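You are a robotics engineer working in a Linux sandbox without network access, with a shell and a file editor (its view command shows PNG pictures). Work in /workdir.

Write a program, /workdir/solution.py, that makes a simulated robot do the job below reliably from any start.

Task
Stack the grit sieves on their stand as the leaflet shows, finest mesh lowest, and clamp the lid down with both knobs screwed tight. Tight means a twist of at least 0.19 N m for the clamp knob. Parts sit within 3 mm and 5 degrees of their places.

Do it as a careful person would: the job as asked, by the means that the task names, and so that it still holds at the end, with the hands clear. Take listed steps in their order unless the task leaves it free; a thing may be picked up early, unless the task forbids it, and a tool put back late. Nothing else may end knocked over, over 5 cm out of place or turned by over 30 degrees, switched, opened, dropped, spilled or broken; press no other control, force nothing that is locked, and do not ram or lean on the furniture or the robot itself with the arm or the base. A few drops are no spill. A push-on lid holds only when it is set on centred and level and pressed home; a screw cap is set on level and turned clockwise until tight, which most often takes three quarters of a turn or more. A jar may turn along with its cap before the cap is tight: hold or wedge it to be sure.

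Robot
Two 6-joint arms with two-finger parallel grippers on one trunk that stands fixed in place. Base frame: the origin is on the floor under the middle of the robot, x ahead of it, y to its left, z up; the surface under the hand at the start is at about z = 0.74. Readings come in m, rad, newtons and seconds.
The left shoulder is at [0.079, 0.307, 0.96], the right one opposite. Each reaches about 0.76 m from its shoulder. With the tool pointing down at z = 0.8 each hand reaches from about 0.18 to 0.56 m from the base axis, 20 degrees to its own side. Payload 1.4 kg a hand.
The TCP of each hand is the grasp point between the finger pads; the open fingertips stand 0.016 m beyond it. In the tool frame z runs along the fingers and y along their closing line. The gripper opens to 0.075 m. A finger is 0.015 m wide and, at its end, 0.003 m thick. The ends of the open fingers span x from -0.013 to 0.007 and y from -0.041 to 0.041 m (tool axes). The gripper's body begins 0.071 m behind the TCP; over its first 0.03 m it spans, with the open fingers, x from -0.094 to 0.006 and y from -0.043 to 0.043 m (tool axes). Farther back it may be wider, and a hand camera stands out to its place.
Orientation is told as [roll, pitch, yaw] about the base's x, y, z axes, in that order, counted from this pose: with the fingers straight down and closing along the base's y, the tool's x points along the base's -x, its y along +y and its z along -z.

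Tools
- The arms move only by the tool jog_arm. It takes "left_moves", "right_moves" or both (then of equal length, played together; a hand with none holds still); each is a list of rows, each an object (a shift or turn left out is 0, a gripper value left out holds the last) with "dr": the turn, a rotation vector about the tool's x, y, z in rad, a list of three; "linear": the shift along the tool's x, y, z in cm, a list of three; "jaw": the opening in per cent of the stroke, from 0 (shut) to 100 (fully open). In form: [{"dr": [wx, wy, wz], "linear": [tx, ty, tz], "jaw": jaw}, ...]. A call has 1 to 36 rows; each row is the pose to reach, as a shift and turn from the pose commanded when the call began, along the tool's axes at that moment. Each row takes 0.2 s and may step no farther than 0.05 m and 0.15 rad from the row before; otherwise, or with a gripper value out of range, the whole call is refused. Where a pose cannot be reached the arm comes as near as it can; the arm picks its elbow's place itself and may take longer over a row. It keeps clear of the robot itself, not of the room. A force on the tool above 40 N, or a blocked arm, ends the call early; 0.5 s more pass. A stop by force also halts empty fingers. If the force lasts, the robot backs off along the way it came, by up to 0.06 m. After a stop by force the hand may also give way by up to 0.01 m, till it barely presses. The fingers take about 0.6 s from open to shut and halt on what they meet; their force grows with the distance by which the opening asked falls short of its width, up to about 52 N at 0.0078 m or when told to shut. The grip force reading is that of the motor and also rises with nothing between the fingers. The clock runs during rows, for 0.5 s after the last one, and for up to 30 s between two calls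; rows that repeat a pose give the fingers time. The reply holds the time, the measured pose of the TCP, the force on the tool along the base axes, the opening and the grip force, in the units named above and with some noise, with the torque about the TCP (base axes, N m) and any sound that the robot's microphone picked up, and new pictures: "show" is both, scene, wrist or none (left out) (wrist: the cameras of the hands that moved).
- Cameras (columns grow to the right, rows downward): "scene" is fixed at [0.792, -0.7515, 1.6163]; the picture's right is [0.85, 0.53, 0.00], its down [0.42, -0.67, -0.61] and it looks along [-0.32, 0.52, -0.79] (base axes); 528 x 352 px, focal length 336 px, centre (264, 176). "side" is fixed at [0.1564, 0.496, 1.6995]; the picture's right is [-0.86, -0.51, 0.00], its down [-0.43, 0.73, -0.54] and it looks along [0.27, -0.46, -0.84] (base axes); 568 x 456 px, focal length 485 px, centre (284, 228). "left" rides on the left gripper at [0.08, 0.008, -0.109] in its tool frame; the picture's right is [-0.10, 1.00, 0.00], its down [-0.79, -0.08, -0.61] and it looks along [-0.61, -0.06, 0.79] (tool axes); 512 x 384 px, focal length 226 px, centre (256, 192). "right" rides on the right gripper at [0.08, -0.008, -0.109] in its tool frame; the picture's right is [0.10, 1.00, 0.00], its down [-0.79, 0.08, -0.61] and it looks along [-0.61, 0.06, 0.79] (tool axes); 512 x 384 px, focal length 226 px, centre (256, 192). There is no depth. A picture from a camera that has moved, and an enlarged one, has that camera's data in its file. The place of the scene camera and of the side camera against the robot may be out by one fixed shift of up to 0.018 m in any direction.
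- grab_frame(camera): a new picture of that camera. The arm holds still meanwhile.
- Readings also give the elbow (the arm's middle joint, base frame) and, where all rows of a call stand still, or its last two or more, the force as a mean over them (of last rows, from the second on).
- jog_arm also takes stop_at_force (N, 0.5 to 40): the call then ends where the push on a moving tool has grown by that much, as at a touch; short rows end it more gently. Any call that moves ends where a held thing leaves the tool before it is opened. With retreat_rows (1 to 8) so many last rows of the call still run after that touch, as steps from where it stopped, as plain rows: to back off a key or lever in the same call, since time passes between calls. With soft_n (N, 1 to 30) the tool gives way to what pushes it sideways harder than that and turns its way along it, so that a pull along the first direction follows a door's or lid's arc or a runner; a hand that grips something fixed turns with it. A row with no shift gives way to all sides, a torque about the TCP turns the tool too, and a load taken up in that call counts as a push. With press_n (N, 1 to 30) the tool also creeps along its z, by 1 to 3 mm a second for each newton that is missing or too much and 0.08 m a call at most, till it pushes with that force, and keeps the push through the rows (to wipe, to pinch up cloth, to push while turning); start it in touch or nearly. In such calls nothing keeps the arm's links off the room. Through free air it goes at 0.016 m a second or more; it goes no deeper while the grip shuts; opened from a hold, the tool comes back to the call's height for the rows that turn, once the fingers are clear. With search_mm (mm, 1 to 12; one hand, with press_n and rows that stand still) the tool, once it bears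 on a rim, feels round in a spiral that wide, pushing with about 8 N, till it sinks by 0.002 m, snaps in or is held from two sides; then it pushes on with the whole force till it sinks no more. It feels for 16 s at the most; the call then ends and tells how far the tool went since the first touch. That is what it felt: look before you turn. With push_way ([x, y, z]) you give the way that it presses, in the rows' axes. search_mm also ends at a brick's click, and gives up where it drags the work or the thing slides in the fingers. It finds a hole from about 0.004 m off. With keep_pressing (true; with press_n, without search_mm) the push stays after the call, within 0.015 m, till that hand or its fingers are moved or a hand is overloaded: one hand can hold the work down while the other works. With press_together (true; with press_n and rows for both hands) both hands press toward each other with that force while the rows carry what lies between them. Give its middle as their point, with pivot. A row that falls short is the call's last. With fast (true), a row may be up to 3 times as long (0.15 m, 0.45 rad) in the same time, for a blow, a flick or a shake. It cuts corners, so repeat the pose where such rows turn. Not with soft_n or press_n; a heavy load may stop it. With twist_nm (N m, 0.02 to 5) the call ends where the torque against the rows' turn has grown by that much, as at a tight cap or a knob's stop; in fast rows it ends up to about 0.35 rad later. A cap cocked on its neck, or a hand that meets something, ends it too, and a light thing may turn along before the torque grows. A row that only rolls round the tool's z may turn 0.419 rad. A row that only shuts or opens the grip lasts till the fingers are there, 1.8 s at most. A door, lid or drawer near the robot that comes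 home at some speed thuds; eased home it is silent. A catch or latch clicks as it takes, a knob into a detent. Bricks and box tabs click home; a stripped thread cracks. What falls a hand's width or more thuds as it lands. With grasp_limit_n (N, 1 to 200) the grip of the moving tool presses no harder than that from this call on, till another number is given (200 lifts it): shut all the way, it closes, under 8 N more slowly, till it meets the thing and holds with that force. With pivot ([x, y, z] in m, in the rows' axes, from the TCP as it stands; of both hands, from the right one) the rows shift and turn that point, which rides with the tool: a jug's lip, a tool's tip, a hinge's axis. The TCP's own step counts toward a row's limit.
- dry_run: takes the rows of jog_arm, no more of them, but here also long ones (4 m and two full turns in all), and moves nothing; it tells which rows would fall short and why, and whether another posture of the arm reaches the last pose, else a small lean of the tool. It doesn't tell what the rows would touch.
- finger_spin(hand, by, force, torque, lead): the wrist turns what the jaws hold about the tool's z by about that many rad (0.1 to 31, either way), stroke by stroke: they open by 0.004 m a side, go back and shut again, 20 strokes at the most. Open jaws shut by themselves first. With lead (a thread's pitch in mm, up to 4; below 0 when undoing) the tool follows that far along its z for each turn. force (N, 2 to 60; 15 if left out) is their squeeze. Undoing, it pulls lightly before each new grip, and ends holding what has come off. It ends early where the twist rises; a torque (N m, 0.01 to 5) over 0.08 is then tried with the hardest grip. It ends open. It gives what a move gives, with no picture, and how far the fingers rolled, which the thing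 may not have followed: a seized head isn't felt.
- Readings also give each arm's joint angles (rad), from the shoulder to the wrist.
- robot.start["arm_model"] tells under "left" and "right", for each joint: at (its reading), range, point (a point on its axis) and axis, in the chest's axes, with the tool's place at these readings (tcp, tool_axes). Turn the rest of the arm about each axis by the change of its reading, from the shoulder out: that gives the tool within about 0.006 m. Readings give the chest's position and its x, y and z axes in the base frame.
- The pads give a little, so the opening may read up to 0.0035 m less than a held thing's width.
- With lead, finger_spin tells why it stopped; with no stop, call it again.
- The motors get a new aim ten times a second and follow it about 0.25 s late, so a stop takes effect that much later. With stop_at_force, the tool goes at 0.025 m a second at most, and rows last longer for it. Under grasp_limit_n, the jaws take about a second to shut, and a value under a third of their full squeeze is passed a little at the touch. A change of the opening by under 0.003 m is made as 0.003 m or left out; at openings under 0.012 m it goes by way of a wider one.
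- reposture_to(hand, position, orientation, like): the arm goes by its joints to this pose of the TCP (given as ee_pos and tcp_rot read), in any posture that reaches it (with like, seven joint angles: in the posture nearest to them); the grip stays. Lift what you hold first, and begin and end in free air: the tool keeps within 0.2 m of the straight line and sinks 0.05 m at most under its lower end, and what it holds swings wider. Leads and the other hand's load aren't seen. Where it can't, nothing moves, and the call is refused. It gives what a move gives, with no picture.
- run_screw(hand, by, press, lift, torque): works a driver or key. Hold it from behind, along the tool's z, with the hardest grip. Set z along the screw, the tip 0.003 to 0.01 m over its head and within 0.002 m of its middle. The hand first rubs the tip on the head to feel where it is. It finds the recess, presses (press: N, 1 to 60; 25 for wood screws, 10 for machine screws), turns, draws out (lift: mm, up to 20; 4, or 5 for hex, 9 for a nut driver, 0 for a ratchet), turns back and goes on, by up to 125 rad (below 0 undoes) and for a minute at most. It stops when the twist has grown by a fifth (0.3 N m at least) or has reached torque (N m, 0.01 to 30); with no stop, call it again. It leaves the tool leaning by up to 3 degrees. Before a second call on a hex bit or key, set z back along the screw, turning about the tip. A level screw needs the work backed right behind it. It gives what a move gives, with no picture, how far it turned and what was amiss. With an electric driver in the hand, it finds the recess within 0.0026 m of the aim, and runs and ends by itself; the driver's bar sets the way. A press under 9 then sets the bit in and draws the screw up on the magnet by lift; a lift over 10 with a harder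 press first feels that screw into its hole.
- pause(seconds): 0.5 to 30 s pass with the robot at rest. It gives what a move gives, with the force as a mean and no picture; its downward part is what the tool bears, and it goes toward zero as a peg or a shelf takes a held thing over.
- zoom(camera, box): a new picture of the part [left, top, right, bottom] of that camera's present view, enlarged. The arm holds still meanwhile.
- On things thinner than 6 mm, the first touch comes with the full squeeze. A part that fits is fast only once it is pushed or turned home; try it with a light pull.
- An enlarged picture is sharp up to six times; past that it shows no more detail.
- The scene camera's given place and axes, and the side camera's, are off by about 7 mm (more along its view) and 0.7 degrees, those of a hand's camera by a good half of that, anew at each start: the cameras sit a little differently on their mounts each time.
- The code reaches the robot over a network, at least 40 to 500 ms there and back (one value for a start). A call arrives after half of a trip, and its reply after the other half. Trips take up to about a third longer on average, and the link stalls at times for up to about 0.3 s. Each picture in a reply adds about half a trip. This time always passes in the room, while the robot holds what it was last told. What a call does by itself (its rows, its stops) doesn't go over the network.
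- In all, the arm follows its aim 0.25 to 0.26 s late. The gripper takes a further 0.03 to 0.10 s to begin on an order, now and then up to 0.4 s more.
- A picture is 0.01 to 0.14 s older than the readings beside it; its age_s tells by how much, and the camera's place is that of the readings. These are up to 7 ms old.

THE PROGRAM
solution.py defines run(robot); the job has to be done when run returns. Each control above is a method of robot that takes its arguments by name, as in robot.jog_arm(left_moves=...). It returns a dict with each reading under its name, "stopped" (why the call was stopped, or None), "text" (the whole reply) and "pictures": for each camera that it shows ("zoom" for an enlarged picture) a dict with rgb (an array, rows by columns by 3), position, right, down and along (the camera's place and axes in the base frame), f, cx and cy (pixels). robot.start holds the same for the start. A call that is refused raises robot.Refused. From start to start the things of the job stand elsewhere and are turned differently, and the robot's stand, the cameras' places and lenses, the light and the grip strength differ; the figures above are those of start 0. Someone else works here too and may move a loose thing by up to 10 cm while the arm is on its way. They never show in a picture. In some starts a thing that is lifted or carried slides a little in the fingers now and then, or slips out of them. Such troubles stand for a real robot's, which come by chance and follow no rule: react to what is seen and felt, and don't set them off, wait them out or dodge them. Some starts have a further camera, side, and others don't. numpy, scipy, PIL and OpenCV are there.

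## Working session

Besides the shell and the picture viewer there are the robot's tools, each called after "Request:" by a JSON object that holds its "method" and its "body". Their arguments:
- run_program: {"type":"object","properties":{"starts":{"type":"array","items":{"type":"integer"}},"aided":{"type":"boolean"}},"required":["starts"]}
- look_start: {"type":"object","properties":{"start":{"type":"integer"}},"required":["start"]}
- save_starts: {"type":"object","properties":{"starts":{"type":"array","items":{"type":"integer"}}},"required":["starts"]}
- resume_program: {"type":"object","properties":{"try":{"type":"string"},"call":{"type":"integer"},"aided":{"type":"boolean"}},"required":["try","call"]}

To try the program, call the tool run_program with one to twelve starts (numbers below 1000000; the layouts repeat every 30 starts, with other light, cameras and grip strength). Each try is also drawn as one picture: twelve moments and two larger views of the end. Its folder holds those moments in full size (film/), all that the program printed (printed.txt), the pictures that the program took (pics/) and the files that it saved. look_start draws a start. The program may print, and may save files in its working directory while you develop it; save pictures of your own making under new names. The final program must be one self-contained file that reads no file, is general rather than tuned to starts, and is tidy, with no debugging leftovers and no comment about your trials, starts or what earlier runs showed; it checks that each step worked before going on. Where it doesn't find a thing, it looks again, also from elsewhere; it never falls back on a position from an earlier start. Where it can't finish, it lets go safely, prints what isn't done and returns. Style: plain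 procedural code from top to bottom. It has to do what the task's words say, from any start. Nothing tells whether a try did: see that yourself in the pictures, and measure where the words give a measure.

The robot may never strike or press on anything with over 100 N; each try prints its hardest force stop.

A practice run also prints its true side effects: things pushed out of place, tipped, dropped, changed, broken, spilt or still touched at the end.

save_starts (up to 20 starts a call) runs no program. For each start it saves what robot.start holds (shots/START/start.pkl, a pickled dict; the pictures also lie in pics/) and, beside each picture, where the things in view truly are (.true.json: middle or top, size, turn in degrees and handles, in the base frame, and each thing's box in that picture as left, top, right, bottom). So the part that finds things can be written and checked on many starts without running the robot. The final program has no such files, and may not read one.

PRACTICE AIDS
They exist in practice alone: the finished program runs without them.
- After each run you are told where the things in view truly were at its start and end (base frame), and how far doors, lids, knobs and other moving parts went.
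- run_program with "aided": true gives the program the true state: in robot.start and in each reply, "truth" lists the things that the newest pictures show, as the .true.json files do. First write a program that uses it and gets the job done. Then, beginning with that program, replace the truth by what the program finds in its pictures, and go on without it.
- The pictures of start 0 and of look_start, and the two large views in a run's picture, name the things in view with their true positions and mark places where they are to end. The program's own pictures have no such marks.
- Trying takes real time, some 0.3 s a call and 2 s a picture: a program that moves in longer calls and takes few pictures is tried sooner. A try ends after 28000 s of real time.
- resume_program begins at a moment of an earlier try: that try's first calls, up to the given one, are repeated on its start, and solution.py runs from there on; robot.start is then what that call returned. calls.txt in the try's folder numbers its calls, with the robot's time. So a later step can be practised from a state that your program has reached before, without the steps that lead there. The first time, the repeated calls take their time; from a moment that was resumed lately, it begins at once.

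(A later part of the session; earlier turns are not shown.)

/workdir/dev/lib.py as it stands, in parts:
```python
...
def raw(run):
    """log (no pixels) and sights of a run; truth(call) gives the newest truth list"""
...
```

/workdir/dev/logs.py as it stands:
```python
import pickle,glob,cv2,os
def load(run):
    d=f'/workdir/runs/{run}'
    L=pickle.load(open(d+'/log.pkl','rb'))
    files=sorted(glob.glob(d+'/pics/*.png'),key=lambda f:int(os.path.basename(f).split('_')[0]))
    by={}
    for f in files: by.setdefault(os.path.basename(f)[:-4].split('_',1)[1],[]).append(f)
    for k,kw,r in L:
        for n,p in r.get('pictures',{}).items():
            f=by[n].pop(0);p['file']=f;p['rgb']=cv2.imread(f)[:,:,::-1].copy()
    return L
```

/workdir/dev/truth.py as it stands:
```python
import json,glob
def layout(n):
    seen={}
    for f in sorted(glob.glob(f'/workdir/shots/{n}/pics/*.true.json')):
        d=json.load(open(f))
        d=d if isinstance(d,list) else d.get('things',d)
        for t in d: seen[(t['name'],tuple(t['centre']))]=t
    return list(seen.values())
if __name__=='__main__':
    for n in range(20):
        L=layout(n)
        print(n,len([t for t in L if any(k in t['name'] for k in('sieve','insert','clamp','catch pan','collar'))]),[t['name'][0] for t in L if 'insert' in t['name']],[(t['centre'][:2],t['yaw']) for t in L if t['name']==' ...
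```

```bash
cd /workdir/dev; export OMP_NUM_THREADS=1; cat > /tmp/q2.py <<'E'
import sys;sys.path.insert(0,'/workdir/dev')
from lib import *
L,S,truth=raw(sys.argv[1]);prev=None
for c in range(int(sys.argv[2]),int(sys.argv[3])):
    n,kw,r=L[c];ts=[t for t in r.get('truth') or [] if np.hypot(t['centre'][0]-.488,t['centre'][1]-.104)<.012]
    o=' '.join('%s %d,%d z%d'%(t['name'].split()[-1][:3],round(1000*t['centre'][0])-488,round(1000*t['centre'][1])-104,round(1000*t['foot_top_z'][0])) for t in sorted(ts,key=lambda t:t['foot_top_z'][0]))
    if ts and o!=prev: print(c,n[:4],o);prev=o
E
python /tmp/q2.py 037_start221 140 270; grep -E "^20[1-9] " ../runs/037_start221/trace.txt | cut -c1-130
```

```text
140 jog_ sta 0,0 z740 pan -1,0 z756
142 jog_ sta 0,0 z740 pan -1,0 z756 fra -1,0 z810
144 jog_ sta 0,0 z740 pan -1,0 z756 fra -3,1 z794
145 jog_ sta 0,0 z740 pan -1,0 z756 fra 0,0 z792
146 jog_ sta 0,0 z740 pan -1,0 z756 fra -1,0 z792
148 jog_ sta 0,0 z740 pan -1,0 z756 fra -1,0 z783
151 jog_ sta 0,0 z740 pan -1,0 z756 fra 0,0 z783
152 jog_ sta 0,0 z740 pan -1,0 z756 fra 0,0 z782
166 jog_ sta 0,0 z740 pan -1,0 z756 fra 0,0 z782 ins 3,-3 z833
168 jog_ sta 0,0 z740 pan -1,0 z756 fra 0,0 z782 ins -1,2 z819
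169 jog_ sta 0,0 z740 pan -1,0 z756 fra 0,0 z782 ins -2,-1 z816
170 jog_ sta 0,0 z740 pan -1,0 z756 fra 0,0 z782 ins 0,1 z821
172 jog_ sta 0,0 z740 pan -1,0 z756 fra 0,0 z782 ins -1,-2 z818
173 jog_ sta 0,0 z740 pan -1,0 z756 fra 0,0 z782 ins 1,0 z823
174 jog_ sta 0,0 z740 pan -1,0 z756 fra 0,0 z782 ins -1,0 z818
176 jog_ sta 0,0 z740 pan -1,0 z756 fra 0,0 z782 ins 0,0 z790
192 jog_ sta 0,0 z740 pan -1,0 z756 fra 0,0 z782 ins 0,0 z790 fra 3,3 z838
194 jog_ sta 0,0 z740 pan -1,0 z756 fra 0,0 z782 ins 0,0 z790 fra 0,1 z820
195 jog_ sta 0,0 z740 pan -1,0 z756 fra 0,0 z782 ins 0,0 z790 fra 1,-1 z820
196 jog_ sta 0,0 z740 pan -1,0 z756 fra 0,0 z782 ins 0,0 z790 fra 2,0 z820
198 jog_ sta 0,0 z740 pan -1,0 z756 fra 0,0 z782 ins 0,0 z790 fra 0,-2 z820
199 jog_ sta 0,0 z740 pan -1,0 z756 fra 0,0 z782 ins 0,0 z790 fra 0,-2 z823
200 jog_ sta 0,0 z740 pan -1,0 z756 fra 0,0 z782 ins 0,0 z790 fra 0,-1 z822
202 jog_ sta 0,0 z740 pan -1,0 z756 fra 0,-1 z782 ins 0,0 z790 fra 0,-1 z810
206 jog_ sta 0,0 z740 pan -1,0 z756 fra 0,0 z782 ins 0,0 z790 fra 0,-1 z810
207 jog_ sta 0,0 z740 pan -1,0 z756 fra 0,1 z782 ins 0,2 z790 fra 0,2 z810
222 jog_ sta 0,0 z740 pan -1,0 z756 fra 0,1 z782 ins 0,2 z790 fra 0,2 z810 ins 2,-3 z861
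224 jog_ sta 0,0 z740 pan -1,0 z756 fra 0,1 z782 ins 0,2 z790 fra 0,2 z810 ins 0,4 z849
225 jog_ sta 0,0 z740 pan -1,0 z756 fra 0,1 z782 ins 0,2 z790 fra 0,2 z810 ins -1,4 z846
227 jog_ sta 0,0 z740 pan -1,0 z756 fra 0,1 z782 ins 0,2 z790 fra 0,2 z810 ins 0,3 z848
228 jog_ sta 0,0 z740 pan -1,0 z756 fra 0,1 z782 ins 0,2 z790 fra 0,2 z810 ins 1,3 z848
230 jog_ sta 0,0 z740 pan -1,0 z756 fra 0,1 z782 ins 0,2 z790 fra 0,2 z810 ins 0,3 z818
245 jog_ sta 0,0 z740 pan -1,0 z756 fra 0,1 z782 ins 0,2 z790 fra 0,2 z810 ins 0,3 z818 fra 2,0 z864
247 jog_ sta 0,0 z740 pan -1,0 z756 fra 0,1 z782 ins 0,2 z790 fra 0,2 z810 ins 0,3 z818 fra -1,4 z850
248 jog_ sta 0,0 z740 pan -1,0 z756 fra 0,1 z782 ins 0,2 z790 fra 0,2 z810 ins 0,3 z818 fra -2,3 z848
249 jog_ sta 0,0 z740 pan -1,0 z756 fra 0,1 z782 ins 0,2 z790 fra 0,2 z810 ins 0,3 z818 fra 1,2 z850
251 jog_ sta 0,0 z740 pan -1,0 z756 fra 0,1 z782 ins 0,2 z790 fra 0,2 z810 ins 0,3 z818 fra -1,2 z848
252 jog_ sta 0,0 z740 pan -1,0 z756 fra 0,1 z782 ins 0,2 z790 fra 0,2 z810 ins 0,3 z818 fra 1,0 z850
253 jog_ sta 0,0 z740 pan -1,0 z756 fra 0,1 z782 ins 0,2 z790 fra 0,2 z810 ins 0,3 z818 fra 1,2 z850
255 jog_ sta 0,0 z740 pan -1,0 z756 fra 0,1 z782 ins 0,2 z790 fra 0,2 z810 ins 0,3 z818 fra -1,3 z848
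256 jog_ sta 0,0 z740 pan -1,0 z756 fra 0,1 z782 ins 0,2 z790 fra 0,2 z810 ins 0,3 z818 fra 0,3 z849
257 jog_ sta 0,0 z740 pan -1,0 z756 fra 0,1 z782 ins 0,2 z790 fra 0,2 z810 ins 0,3 z818 fra 0,2 z849
259 jog_ sta 0,0 z740 pan -1,0 z756 fra 0,1 z782 ins 0,2 z790 fra 0,2 z810 ins 0,3 z818 fra 1,2 z839
262 jog_ sta 0,0 z740 pan -1,0 z756 fra 0,1 z782 ins 0,2 z790 fra 0,2 z810 ins 0,3 z818 fra 0,1 z838
263 jog_ sta 0,0 z740 pan -1,0 z756 fra 0,1 z782 ins 0,2 z790 fra 0,1 z810 ins 0,2 z818 fra 0,0 z839
264 jog_ sta 0,0 z740 pan -1,0 z756 fra 0,1 z782 ins 0,2 z790 fra 0,1 z810 ins 0,2 z818 fra 0,0 z838
201   see frame sc 0.52 sh 0.86 d [0 -0 0] tilt 0.1 sd [0.1 0.1 0.1] v0201_58.jpg
201   see frame sc 0.52 sh 0.86 d [0 -0 0] tilt 0.1 sd [0.1 0.1 0.1] v0201_59.jpg
201   see frame sc 0.51 sh 0.45 d [-0.3 -0.4 -0.5] tilt 0.3 sd [0.1 0.1 0.1] v0201_60.jpg
201 miss [-0.1 0.4 1.1] tilt 0.116 yaw 0.268
202   jog l 6 None {'stop_at_force': 12} err [0.1 -0.1 1.5] F [-2.4 1.0 2.2] M [-0.04 0.03 0] w 2.9 
203   see frame sc 0.52 sh 0.70 d [0.1 -0.2 -0.1] tilt 0.2 sd [0.1 0.1 0.1] v0203_61.jpg
203   see frame sc 0.52 sh 0.70 d [0.1 -0.2 -0.1] tilt 0.2 sd [0.1 0.1 0.1] v0203_62.jpg
203 down [0.3 0.1 0.1] tilt 0.176
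204   see stand sc 0.44 sh 0.15 d [0.6 -1.3 -0.6] tilt 0.3 sd [0.1 0.2 0.4] v0204_63.jpg
204 lean [-0.535 0.966 -0]
205   jog l 4 None  err [0.5 -1.3 -0.2] F [0.8 -0.8 1.0] M [0.04 0.02 0.02] w 2.9 
206   jog l 4 None  err [0.5 -0.9 -0.3] F [-0.6 -0.8 1.5] M [0 0 -0.01] w 2.9 
207   jog l 4 None  err [-0.1 1.6 0.1] F [1.3 -0.2 0.5] M [-0.07 -0.05 -0.01] w 2.9 
208   jog l 4 0.022  err [0.4 1.0 -0.3] F [0.9 0.6 0.7] M [0.01 0.02 0.02] w 21.8 
209   jog l 4 None  err [0 -2.0 -0.9] F [0.9 0 -0.2] M [-0.02 0 -0.02] w 21.8 
```

```bash
cd /workdir; cmp solution.py dev/final_v2.py && echo same; wc -l solution.py; ls dev dev/src; ls -d /workdir/*/ | head -50
```

```text
same
1714 solution.py
dev:
a1.py
a2.py
a3.py
a4.py
b1.py
b10.py
b2.py
b3.py
b4.py
b5.py
b6.py
b7.py
b8.py
b9.py
base0.py
build.py
c1.py
c2.py
c3.py
c4.py
c5.py
c6.py
c7.py
c8.py
c9.py
d1.py
d2.py
devlog.py
dr1.py
dr2.py
dr3.py
dr4.py
dr5.py
e1.py
e2.py
e3.py
e4.py
e5.py
f1.py
f2.py
f3.py
final_v1.py
final_v2.py
g1.py
g2.py
g3.py
geo.py
k1.py
k2.py
k3.py
k4.py
kin.py
l1.py
l2.py
l3.py
lab
lib.py
lint.py
logs.py
mask.py
mont.py
mp.py
ms.py
mv.py
mz.py
p1.py
p2.py
p3.py
p4.py
p5.py
p6.py
p7.py
plan.py
s1.py
s10.py
s11.py
s12.py
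s13.py
s14.py
s15.py
s16.py
s2.py
s3.py
s4.py
s5.py
s6.py
s7.py
s8.py
s9.py
shapes.py
src
src_bak1
src_bak2
src_bak3
src_bak4
src_bak5
src_bak6
src_bak7
src_bak8
src_bak9
st.py
sub.py
t1.py
t2.py
t3.py
t4.py
t5.py
t6.py
t7.py
t8.py
track.py
truth.py
x1.py
x2.py
x3.py
x4.py
x5.py
x6.py
x7.py
x8.py
x9.py

dev/src:
10_kin.py
20_shapes.py
30_vision.py
40_find.py
50_plan.py
60_move.py
70_survey.py
80_handle.py
90_tighten.py
95_run.py
/workdir/dev/
/workdir/pics/
/workdir/runs/
/workdir/shots/
/workdir/start0/
```

```bash
cd /workdir/dev; cat src/60_move.py; cat src/80_handle.py
```

```text
# ---------------------------------------------------------------- moving and looking

def jog(job, arm, angles, jaw=None, **options):
    """Send the arm through readings of its joints, as shifts from where it is; returns why it was stopped, if it was."""
    grip = {} if jaw is None else {'jaw': 100 * jaw / STROKE}
    base = arm.q
    for first in range(0, len(angles), 36):
        batch = np.array(angles[first:first + 36])
        rows = [{'dr': logm(step[:3, :3]).tolist(), 'linear': (100 * step[:3, 3]).tolist(), **grip}
                for step in inv(reading_pose(arm, base)) @ reading_pose(arm, batch)]
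        try:
            reply = job.robot.jog_arm(**{arm.hand + '_moves': rows}, **options)
        except job.robot.Refused as refusal:
            trace('REFUSED', refusal)  #dev
            return str(refusal)
        base, reached = batch[-1], joints(arm.side, inv(mount(arm.side)) @ read_pose(reply, arm.hand))
        trace('jog', arm.hand[0], len(rows), jaw, options or '', 'err', np.round(1000 * (reading_pose(arm, reached) - reading_pose(arm, base))[:3, 3], 1), 'F', reply[arm.hand + '_force'], 'M', reply[arm.hand + '_torque'], 'w', 1000 * reply[arm.hand + '_grip_width'], (reply['stopped'] or '')[:110], level=2)  #dev
        for q in [q for q in batch if not reply['stopped'] and abs(q[0] - base[0]) > 0.01] + [reached]:
            note_angles(arm, q)
        arm.width, arm.force, arm.torque = (reply[arm.hand + key] for key in ('_grip_width', '_force', '_torque'))
        arm.parked = False
        if arm.part and arm.width < 0.4 * grip_of(arm.part.name).width:
            trace('DROPPED', arm.part.name, tool_pose(arm)[:3, 3])  #dev
            print(f'The {arm.part.name} slipped out of the fingers.')
            move_spot(job, arm.part, upright(*held_pose(arm)[:2, 3]))
            arm.part.lost, arm.part = True, None
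            return 'the part has left the fingers'
        if reply['stopped'] or abs(reached - base).max() > 0.06:
            return reply['stopped'] or 'the arm fell short'
    return None


def follow(job, arm, poses, jaw=None, **options):
    """Take the true tool through the poses, making up for the play of the first joint."""
    q = motor_angles(arm, np.array(poses))
    play, bearing = arm.play, arm.q[0]
    for row in q:
        if abs(row[0] - bearing) > 0.0004:
            play, bearing = -np.sign(row[0] - bearing) * PLAY, row[0]
        row[0] += arm.play - play
    return jog(job, arm, q, jaw, **options)


def straight(job, arm, goal, step=0.01, dwell=2, **options):
    """Move the tool along a line and stay at its end for `dwell` rows."""
    start = tool_pose(arm)
    change = np.r_[goal[:3, 3] - start[:3, 3], logm(goal[:3, :3] @ start[:3, :3].T)]
    count = int(max(np.linalg.norm(change[:3]) / step, np.linalg.norm(change[3:]) / 0.08)) + 1
    shares = np.minimum(np.arange(1, count + dwell + 1) / count, 1)
    return follow(job, arm, [nudged(start, share * change, start[:3, 3]) for share in shares], **options)


def settle(job, arm, goal):
    """Move the tool to a pose close by, again if friction leaves it short; returns why it was stopped, if it was."""
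    for _ in range(3):
        stopped = straight(job, arm, goal, step=0.006, dwell=3)
        if stopped or np.linalg.norm((tool_pose(arm) - goal)[:2, 3]) < 0.0004:
            break
    return stopped


def set_jaw(job, arm, opening):
    return jog(job, arm, [arm.q] * 4, opening)


def perch(arm, outward, radius, z, pitch, twist=0):
    """A tool pose from its bearing and heading in degrees toward the arm's own side."""
    return from_polar(arm, np.array([-arm.side * np.radians(outward), radius, z - 0.96, -arm.side * np.radians(twist), 0,
                                     np.radians(pitch)]))


def travel(job, arm, goal, jaw=None):
    """Go to the pose by a free way, with the other arm out of the way; returns whether it got there."""
    for other in job.arms:
        if other is not arm and not park(job, other):
            return False
    return go(job, arm, goal, jaw)


def go(job, arm, goal, jaw=None):
    way = free_way(job, arm, goal) if joint_room(motor_angles(arm, goal)) > 0 else None
    return way is not None and not follow(job, arm, [*way, goal, goal], jaw)


def park(job, arm):
    if not arm.parked:
        arm.parked = go(job, arm, perch(arm, 45, 0.22, 1.04, 15))
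    return arm.parked


def shoot(job, arm, box):
    """An enlarged picture from the hand's camera, the mean of up to three if they are grainy, with the state of the arm."""
    takes = []
    for _ in range(3):
        picture = dict(job.robot.zoom(camera=arm.hand, box=[int(edge) for edge in box])['pictures']['zoom'])
        takes.append(picture['rgb'])
        picture['rgb'] = np.mean(takes, 0).round().astype(np.uint8)
        if grain_of(*gradients(np.float32(picture['rgb']))) < 0.014:
            break
    note_angles(arm, joints(arm.side, inv(mount(arm.side)) @ picture_pose(picture) @ inv(arm.lens.T)))
    return Record(picture=picture, arm=arm, q=arm.q, play=arm.play, opening=arm.width + 0.002 * (arm.part is not None))


def view_of(shot):
    view = Record(**vars(make_view(shot.picture, shot.arm.eye)), arm=shot.arm, q=shot.q, play=shot.play)
    hide_gripper(view, shot.opening)
    return view


def look(job, arm, points=None):
    """A view from the hand's camera: enlarged to take in the points, else whole."""
    corner, span = np.zeros(2), arm.lens.size
    if points is not None:
        uv = np.clip(pixels(arm.lens, carry(inv(tool_pose(arm) @ arm.eye), points)), 0, arm.lens.size)
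        span = span * np.clip(((uv.max(0) - uv.min(0) + 28) / span).max(), 0.25, 1)
        corner = np.clip((uv.max(0) + uv.min(0) - span) / 2, 0, arm.lens.size - span)
    return view_of(shoot(job, arm, np.r_[corner, corner + span]))


def covers_for(job, view, but):
    """The shapes and poses, in the camera's frame, of the things near the hand that may hide others."""
    arm, camera = view.arm, camera_of(view)
    covers = [(shape_of(thing.name), inv(camera) @ thing.T) for thing in job.things
              if thing is not but and thing is not arm.part and thing.name != 'leaflet' and not thing.lost
              and np.linalg.norm(thing.T[:2, 3] - camera[:2, 3]) < 0.3]
    return covers + ([(shape_of(arm.part.name), inv(camera) @ held_pose(arm))] if arm.part and arm.part is not but else [])


def sight(job, view, thing, T, across, along, turn, piece=None, **options):
    """The fit of a thing, or a piece of it, that should be near T, with its pose in the room as `world`; None if unseen."""
    camera, shape = camera_of(view), piece or shape_of(thing.name)
    fit = locate(view, shape, inv(camera) @ T, across, along, turn, covers_for(job, view, thing), **options)
    if fit:
        fit.world, fit.view = camera @ fit.T, view
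    snap(view, thing, T, fit, covers_for(job, view, thing), (across, along, turn), options)  #dev
    return fit if fit and fit.score > 0.25 else None


# ---------------------------------------------------------------- taking and setting down

def outline_of(thing, T):
    return carry(T, hull_points(thing.name))


def check_hold(job, view):
    """Measure how the part sits in the fingers, where it may have slid or turned; returns whether it was seen."""
    arm = view.arm
    tool, T = tool_pose(arm), held_pose(arm)
    x, y, z = inv(arm.eye)[:3, :3].T
    lever = carry(inv(arm.hold @ arm.eye), shape_of(arm.part.name).middle) - carry(inv(arm.eye), PAD)
    slides = np.array([np.r_[0.004 * x, 0, 0, 0], np.r_[0.004 * z, 0, 0, 0], 0.1 * np.r_[np.cross(y, lever), y]])
    fit = sight(job, view, arm.part, T, 0.002, 0.002, 0.03)
    slid = sight(job, view, arm.part, T, 0.001, 0.001, 0.02, slides=slides)
    if slid and (not fit or slid.score > fit.score + 0.06):
        fit = slid
    if fit:
        arm.hold = inv(facing(arm.part, fit.world, np.cross(tool[:3, 1], UP))) @ tool
    return fit is not None


def back_off(job, arm, rise):
    straight(job, arm, shifted(tool_pose(arm), UP * rise), dwell=1)


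def take(job, thing, move):
    """Pick the thing up as planned, coming along its axis; returns whether it is in the hand."""
    arm, grip, name = move.arm, grip_of(thing.name), thing.name
    planned, rise, hover = thing.T, rise_at(name, thing.T), shape_of(name).height - grip.tip + 0.01
    tool, axis, flat = move.tool, planned[:3, 2], on_table(planned)
    if not travel(job, arm, shifted(tool, axis * rise), grip.opening):
        return False
    if flat:
        before = [other.T for other in job.things]
        scan(job, look(job, arm))
        if any(np.linalg.norm((other.T - T)[:3, 3]) > 0.008 for other, T in zip(job.things, before)):
            return False
    for height in (hover, 0):
        view = look(job, arm, outline_of(thing, thing.T))
        fit = sight(job, view, thing, thing.T, 0.003, 0.003, 0.02 if flat else 0.04)
        if not fit or fit.score < 0.35:
            straight(job, arm, shifted(tool, axis * rise))
            thing.lost = True
            return False
        if flat:
            add_sighting(job, view, name, fit, thing)
            calibrate(job)
        else:
            move_spot(job, thing, fit.world)
        seen = camera_of(view) @ fit.T
        turn = logm(seen[:3, :3] @ planned[:3, :3].T) * (UP if flat else 1)
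        tool = nudged(move.tool, np.r_[(seen - planned)[:3, 3], turn], planned[:3, 3])
        if height:
            straight(job, arm, shifted(tool, axis * height))
    blocked_way = straight(job, arm, shifted(tool, axis * hover), dwell=0) or straight(job, arm, tool, stop_at_force=12)
    if not blocked_way:
        set_jaw(job, arm, 0)
    trace('width', 1000 * arm.width)  #dev
    if not blocked_way and 0.4 * grip.width < arm.width < grip.width + 0.004:
        arm.part, arm.hold = thing, move.hold
    else:
        set_jaw(job, arm, grip.opening)
    straight(job, arm, shifted(tool, axis * rise))
    if arm.part:
        check_hold(job, look(job, arm, outline_of(thing, held_pose(arm))))
    return arm.part is not None


def step_aside(job, arm):
    """The shortest shift of the hand from which the held bar leaves both studs in sight, or None."""
    tool = tool_pose(arm)
    view = Record(f=arm.lens.f, centre=arm.lens.centre, eye=arm.eye, free=np.ones(arm.lens.size[::-1].astype(int), np.float32))
    hide_gripper(view, arm.width)
    tips = carry(job.stand.T, np.vstack([circle(0.007, z, 8) + [x, 0, 0] for x in (-POST, POST) for z in (0.235, STUD_TOP)]))
    shifts = [side * tool[:3, 1] + back * np.cross(UP, tool[:3, 1]) + up * UP
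              for side in np.arange(-0.08, 0.081, 0.01) for back in np.arange(-0.02, 0.061, 0.01) for up in (0, 0.02, 0.04)]
    for shift in sorted(shifts, key=np.linalg.norm):
        seen = in_sight(view, carry(inv(shifted(tool, shift) @ arm.eye), tips), [(SHAPES['bar'], inv(arm.hold @ arm.eye))])
        if seen.all() and joint_room(motor_angles(arm, shifted(tool, 1.25 * shift))) > 0.02:
            return shift
    return None


def see_stand(job, arm, *doubt):
    """The stand's pose as the hand sees it from where it is, or None."""
    view = look(job, arm, carry(job.stand.T, np.array([(x, 0, z) for x in (-0.09, 0.09) for z in (0, STUD_TOP)])))
    fit = sight(job, view, job.stand, job.stand.T, *doubt)
    return fit and fit.world


def see_studs(job, arm):
    """The stand's pose, seen from a little aside because the held bar hides the studs; or None."""
    tool, shift = tool_pose(arm), step_aside(job, arm)
    trace('aside', shift)  #dev
    if shift is not None:
        if not go(job, arm, shifted(tool, 1.25 * shift)) or straight(job, arm, shifted(tool, shift), step=0.004):
            return None
    stand = see_stand(job, arm, 0.003, 0.003, 0.01)
    if stand is not None and shift is not None:
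        straight(job, arm, shifted(tool, (stand - job.stand.T)[:3] @ [0, 0, SHOULDER, 1]), step=0.006)
    return stand


def see_host(job, view, host):
    """The pose of what the held part is to sit on, or None. A stud is too thin to show its distance; the map tells that."""
    if view.arm.part.name == 'knob':
        slides = np.c_[np.diag([0.0004, 0.002, 0.0004]) @ view.arm.eye[:3, :3], np.zeros((3, 3))]
        fit = sight(job, view, host, host.T, 0.0002, 0.0002, 0.001, slides=slides)
    else:
        fit = sight(job, view, host, host.T, 0.003, 0.003, 0.01)
    return fit and fit.world


def line_up(job, arm, aim, host, offset):
    """Bring the held part just above its seat by what the camera shows; returns the pose to lower it to, or None."""
    thing, seat, grip = arm.part, inv(host.T) @ aim, grip_of(arm.part.name)
    clear = grip.sink + 0.004
    seen = see_studs(job, arm) if thing.name == 'bar' else None
    for tries in range(6):
        if not arm.part:
            return None
        view = look(job, arm, np.vstack([outline_of(thing, held_pose(arm)), outline_of(thing, aim)]))
        if not check_hold(job, view):
            return None
        seen = seen if thing.name == 'bar' else see_host(job, view, host)
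        if seen is None:
            return None
        aim = upright(*((seen @ seat)[:3, 3] + offset), yaw_of(seen @ seat))
        miss = (held_pose(arm) - aim)[:3, 3] - UP * clear
        trace('miss', np.round(1000 * miss, 1), 'tilt', np.degrees(tilt_of(held_pose(arm))), 'yaw', np.degrees(yaw_of(inv(aim) @ held_pose(arm))))  #dev
        if abs(miss[2]) < 0.003 and np.hypot(*miss[:2]) < grip.slack + 0.00015 * tries and tilt_of(held_pose(arm)) < 0.02:
            break
        if settle(job, arm, shifted(aim, UP * clear) @ arm.hold):
            return None
    return aim


def lower(job, arm, aim):
    """Lower the held part straight down to the height of `aim`; returns whether it got there level.

    A leaning hand gives way forward as it presses, so a part that catches on an edge is drawn back once, to let it slip in.
    """
    stopped = straight(job, arm, shifted(tool_pose(arm), UP * (aim - held_pose(arm))[2, 3] - UP * 0.001), step=0.004, stop_at_force=12)
    if arm.part and not stopped and held_pose(arm)[2, 3] > aim[2, 3] + 0.0025:
        trace('rock', np.round(1000 * (held_pose(arm) - aim)[:3, 3], 1))  #dev
        tool = tool_pose(arm)
        back = np.cross(UP, tool[:3, 1])
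        follow(job, arm, [shifted(tool, 0.001 * (k * back - UP)) for k in (1, 2, 3, 4, 5, 6, 6, 4, 2, 1, 1, 1)])
    hidden = arm.part and 'insert' in arm.part.name and not on_table(aim)
    if not arm.part or not (hidden or check_hold(job, look(job, arm, outline_of(arm.part, aim)))):
        return False
    trace('down', np.round(1000 * (held_pose(arm) - aim)[:3, 3], 1), 'tilt', np.degrees(tilt_of(held_pose(arm))))  #dev
    return held_pose(arm)[2, 3] < aim[2, 3] + 0.003 and tilt_of(held_pose(arm)) < 0.04


def lean_of(job, arm, limit):
    """The level shift, no longer than `limit`, that takes the held part onto the stand's axis; zero if that isn't seen."""
    stand, T = see_stand(job, arm, 0.002, 0.001, 0.003), held_pose(arm)
    lean = np.zeros(3) if stand is None else (carry(stand, UP * (T[2, 3] - TABLE)) - T[:3, 3]) * [1, 1, 0]
    trace('lean', 1000 * lean)  #dev
    return lean * limit / max(np.linalg.norm(lean), limit)


def centre(job, arm):
    """Draw the top of the stack, by the part in the hand, onto the stand's axis: the play of its joints adds up.

    A ring is drawn a little farther back, as the next will push it forward. The lid goes round the axis in a shrinking
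    spiral, which takes the rings below it along.
    """
    level = shifted(tool_pose(arm), UP * 0.0007)
    if arm.part.name != 'lid':
        settle(job, arm, shifted(level, lean_of(job, arm, 0.002) + 0.0006 * np.cross(UP, level[:3, 1])))
        return
    spiral = np.tile(circle(0.0035, 0, 12), (3, 1)) * np.minimum(np.linspace(1.5, 0, 36), 1)[:, None]
    for tries in range(4):
        lean = lean_of(job, arm, 0.003)
        if not arm.part or tries and np.linalg.norm(lean) < 0.0006:
            break
        goal = shifted(level, (tool_pose(arm) - level)[:3, 3] * [1, 1, 0] + lean)
        follow(job, arm, [shifted(goal, step) for step in spiral])


def is_at(fit, aim):
    return (fit is not None and np.linalg.norm((fit.world - aim)[:2, 3]) < 0.006 and tilt_of(fit.world) < 0.055
            and fit.world[2, 3] < aim[2, 3] + 0.0035)


def check_seat(job, arm, thing, aim):
    """Look at a part that was let go, from higher up if in doubt, and note where it is; returns whether it is at `aim`.

    The ring of an insert blends into its mirror image in the frame, so its peg may vouch for it.
    """
    sunk, fit = 'insert' in thing.name and not on_table(aim), None
    level, clear = tool_pose(arm), rise_at(thing.name, aim)
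    for rise in (0.002, clear) if thing.name == 'bar' else (clear, clear + 0.04):
        straight(job, arm, shifted(level, UP * rise), dwell=1)
        view = look(job, arm, outline_of(thing, aim))
        fit = max(filter(None, [fit, sight(job, view, thing, aim, 0.003, 0.003, 0.04)]),
                  key=lambda fit: fit.score + 0.05 * is_at(fit, aim), default=None)
        sure = fit is not None and fit.score > 0.4
        if sure and is_at(fit, aim):
            break
        peg = sight(job, view, thing, aim, 0.003, 0.002, 0.01, SHAPES['peg']) if sunk and not sure else None
        if is_at(peg, aim) and peg.score > 0.38:
            return True
    if rise < clear:
        back_off(job, arm, clear - rise)
    if not fit:
        thing.lost = True
    elif not is_at(fit, aim):
        trace('NOT SEATED')  #dev
        move_spot(job, thing, fit.world)
    elif not sunk:
        add_sighting(job, fit.view, thing.name, fit, thing)
        calibrate(job)
    return is_at(fit, aim)


def put(job, arm, place, host=None, ahead=0.0, aside=0.0):
    """Set the held part down at the place, lined up with its host if it has one; returns whether it was let go there."""
    thing, grip, rise = arm.part, grip_of(arm.part.name), rise_at(arm.part.name, place)
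    ease, tools = rate(job, arm, thing, place, arm.hold[None])
    if ease.max() == -np.inf or not travel(job, arm, shifted(tools[0, ease.argmax()], UP * rise)):
        return False
    aim = tools[0, ease.argmax()] @ inv(arm.hold)
    if host:
        y, z = tool_pose(arm)[:3, 1:3].T
        aim = line_up(job, arm, aim, host, ahead * np.cross(y, UP) + aside * y - 0.0022 * z * [1, 1, 0] * (thing.name == 'knob'))
    else:
        check_hold(job, look(job, arm, outline_of(thing, held_pose(arm))))
        straight(job, arm, shifted(aim, UP * 0.012) @ arm.hold, stop_at_force=12)
    stages = (0.018, 0) if host and thing.name == 'bar' else (0,)
    if aim is None or not all(arm.part and lower(job, arm, shifted(aim, UP * stage)) for stage in stages):
        back_off(job, arm, place[2, 3] + rise - held_pose(arm)[2, 3])
        return False
    if host and thing.name in ('frame', 'collar', 'lid'):
        centre(job, arm)
        aim = upright(*held_pose(arm)[:2, 3], aim[2, 3])
    arm.part = None
    set_jaw(job, arm, grip.opening)
    move_spot(job, thing, upright(*aim[:2, 3], place[2, 3], yaw_of(aim)))
    thing.seated = check_seat(job, arm, thing, aim) and host is not None
    return True


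def put_aside(job, arm):
    """Set the held part down at a free place nearby; returns whether the hand is empty."""
    thing = arm.part
    places = sorted(rests(job, thing), key=lambda T: (not on_table(T), np.linalg.norm((T - held_pose(arm))[:2, 3])))
    for T in [T for T in places if rate(job, arm, thing, T, arm.hold[None])[0].max() > 0][:5]:
        if arm.part:
            put(job, arm, T)
    return arm.part is None


def drag(job, bar):
    """Turn the bar on the table with the fingertips; returns whether there was a way to."""
    way = best_drag(job, bar)
    if way.merit == -np.inf or not travel(job, way.arm, shifted(way.first, UP * 0.07), 0):
        return False
    if not straight(job, way.arm, way.first, stop_at_force=8):
        straight(job, way.arm, way.last, stop_at_force=8)
    back_off(job, way.arm, 0.07)
    bar.lost = True
    return search(job, bar, way.arm, bar.T)


def let_go(job, arm):
    """Empty the hand: at a free place if one can be reached, else by lowering the part until it touches."""
    if arm.part and not put_aside(job, arm):
        straight(job, arm, shifted(tool_pose(arm), UP * (TABLE - held_pose(arm)[2, 3])), stop_at_force=6)
        arm.part = None
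        set_jaw(job, arm, min(arm.width + 0.016, STROKE))
        back_off(job, arm, 0.06)


def bring(job, thing, host, x, z):
    """Seat the thing on its host, at x along the stand and z above the table; returns whether it sits there."""
    arm, failed = job.arms[0], []
    for _ in range(14):
        checkpoint(job)  #dev
        goal = upright(*carry(host.T, np.array([x, 0, 0]))[:2], TABLE + z, yaw_of(host.T))
        if thing.seated or thing.lost and not search(job, thing, arm, goal):
            break
        move = next_move(job, thing, goal, failed)
        if move is None:
            if thing.name == 'bar' and on_table(thing.T) and drag(job, thing):
                continue
            break
        arm = move.arm
        if not take(job, thing, move):
            failed += [move] * (not thing.lost)
            continue
        for ahead, aside in (0, 0), (1, 0), (-1, 0), (0, 1), (0, -1), (2, 0), (-2, 0):
            if arm.part:
                put(job, arm, move.place, host if move.place is goal else None,
                    ahead * (0.0025 if thing.name == 'bar' else 0.0014), aside * 0.0012)
        failed += [move] * (arm.part is not None)
        if arm.part and not put_aside(job, arm):
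            break
    return thing.seated
```

```bash
cd /workdir/dev; cat st.py; cat d2.py; ls ../runs | tail -30; cat build.py; cat sub.py
```

```text
import sys,glob,re
"""python st.py RUN : one line per part"""
for d in sorted(glob.glob(f'/workdir/runs/{sys.argv[1]}*')):
    print('==',d.split('/')[-1],open(d+'/printed.txt').read().strip()[-100:]);line=''
    for l in open(d+'/trace.txt'):
        if re.match(r'\d+   ',l):
            if 'stopped' in l and 'left the tool' not in l and 'torque' not in l: line+=' STOP'
            if 'see' in l and 'none' in l: line+=' none'
            continue
        w=l.split()
        if len(w)<2: continue
        if w[1]=='plan':
            m=re.search(r'plan (.*) (left|right) stops (\d).*pitch (\S+)',l)
            if line: print(line)
            line=f'{w[0]:>4} {m[1][:6]:6} {m[2][0]}{m[4].split(".")[0]:2}'+('*' if m[3]!='0' else ' ')
        elif w[1]=='miss': line+=' m'
        elif w[1] in('lean','down'): line+=' '+w[1][0]+re.search(r'\[.*\]',l)[0]+(w[-1][:3] if w[1]=='down' else '')
        elif w[1] in('DROPPED','NOT','SOUND','real','Traceback','FALLEN','INJECT','TIGHT','turned','REFUSED'): line+=' '+' '.join(w[1:])[:70]
        elif w[1]=='MOVED':
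            a,b=[[float(x) for x in g.split()] for g in re.findall(r'\[(.*?)\]',l)];line+=' MOVED(%s %d)'%(w[2],1000*((a[0]-b[0])**2+(a[1]-b[1])**2)**.5)
    print(line)
from lib import *
"""mean true offsets (x) of rings and inserts: at the lid's last miss, first lean, second lean, end"""
Z=(.756,.782,.81,.838,.866,.894,.93);ZI=(.79,.818,.846,.874);acc={}
for d in sorted(sum([glob.glob(f'/workdir/runs/{r}*') for r in sys.argv[1:]],[])):
    if not os.path.exists(d+'/log.pkl'): continue
    L=pickle.load(open(d+'/log.pkl','rb'));at=pickle.load(open(d+'/sights.pkl','rb'))[0]
    on=False;m=None;le=[];bar=None
    for l in open(d+'/trace.txt'):
        w=l.split()
        if w[1:2]==['plan']:
            if on and w[2]!='lid': bar=int(w[0])
            on=w[2]=='lid'
        if on and w[1]=='miss': m=int(w[0]);le=[]
        if on and w[1]=='lean': le.append(int(w[0]))
    if len(le)<2: continue
    marks={m-at:'before',le[0]-at:'down',le[1]-at:'spiral',bar-at:'let go',len(L)-1:'end'};now={};st=None
    for c,(n,kw,r) in enumerate(L):
        for t in r.get('truth') or []:
            if 'stand' in t['name']: st=np.array(t['centre'][:2])
        for t in r.get('truth') or []:
            nm=NAME.get(t['name'],'')
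            if (nm in('pan','frame','collar','lid') or 'insert' in nm) and st is not None and np.linalg.norm(st-t['centre'][:2])<.008:
                for z in (ZI if 'insert' in nm else Z):
                    if abs(t['foot_top_z'][0]-z)<.002: now[z]=1000*(np.array(t['centre'][:2])-st)
        if c in marks: acc.setdefault(marks[c],[]).append([now.get(z,[np.nan]*2) for z in Z+ZI])
np.set_printoptions(precision=1)
for k,a in acc.items():
    a=np.array(a);print('%-7s x'%k,np.nanmean(a,0)[:,0],'y',np.nanmean(a,0)[:7,1]);print('      rms',np.sqrt(np.nanmean((a**2).sum(2),0)))
print('worst',np.nanmax(np.linalg.norm(a,axis=2),1))
033_start148
033_start149
033_start150
033_start152
034_start158
034_start159
034_start161
034_start165
034_start166
034_start167
034_start168
034_start169
034_start174
034_start175
034_start178
034_start182
035_start159
036_start210
036_start211
036_start212
036_start213
036_start214
036_start215
036_start216
036_start217
036_start218
036_start219
036_start220
036_start221
037_start221
import glob,sys,base64,zlib
"""python build.py [final | extra.py | STOP=n | RUN:CALL (resume from that checkpoint) ...]"""
text=''.join(open(f).read() for f in sorted(glob.glob('/workdir/dev/src/*.py')))
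if sys.argv[1:]==['final']:
    text=''.join(l for l in text.splitlines(True) if not l.rstrip().endswith('#dev')).replace('not job.things and survey','survey').replace('[len(job.stack):STOP]','')
else:
    text+='\nSTOP=None\n'
    for a in sys.argv[1:]:
        if '=' in a: text+=a+'\n'
        elif ':' in a:
            run,call=a.split(':');f,=glob.glob(f'/workdir/runs/{run}*/job{int(call):04d}.pkl')
            text+=f'RESUME_AT={int(call)}\nRESUME={base64.b64encode(zlib.compress(open(f,"rb").read())).decode()!r}\n'
        else: text+='\n\n'+open(a).read()
    text+=open('/workdir/dev/devlog.py').read()
compile(text,'solution.py','exec')
open('/workdir/solution.py','w').write(text)
print(text.count('\n'),'lines')
def sub(f,a,b,n=1):
    s=open('/workdir/dev/src/'+f).read();assert s.count(a)>=1,(f,a);open('/workdir/dev/src/'+f,'w').write(s.replace(a,b) if n==0 else s.replace(a,b,n))
def cut(f,a,b,new):
    s=open('/workdir/dev/src/'+f).read();i=s.index(a);j=s.index(b,i+1) if b else len(s);open('/workdir/dev/src/'+f,'w').write(s[:i]+new+s[j:])
```

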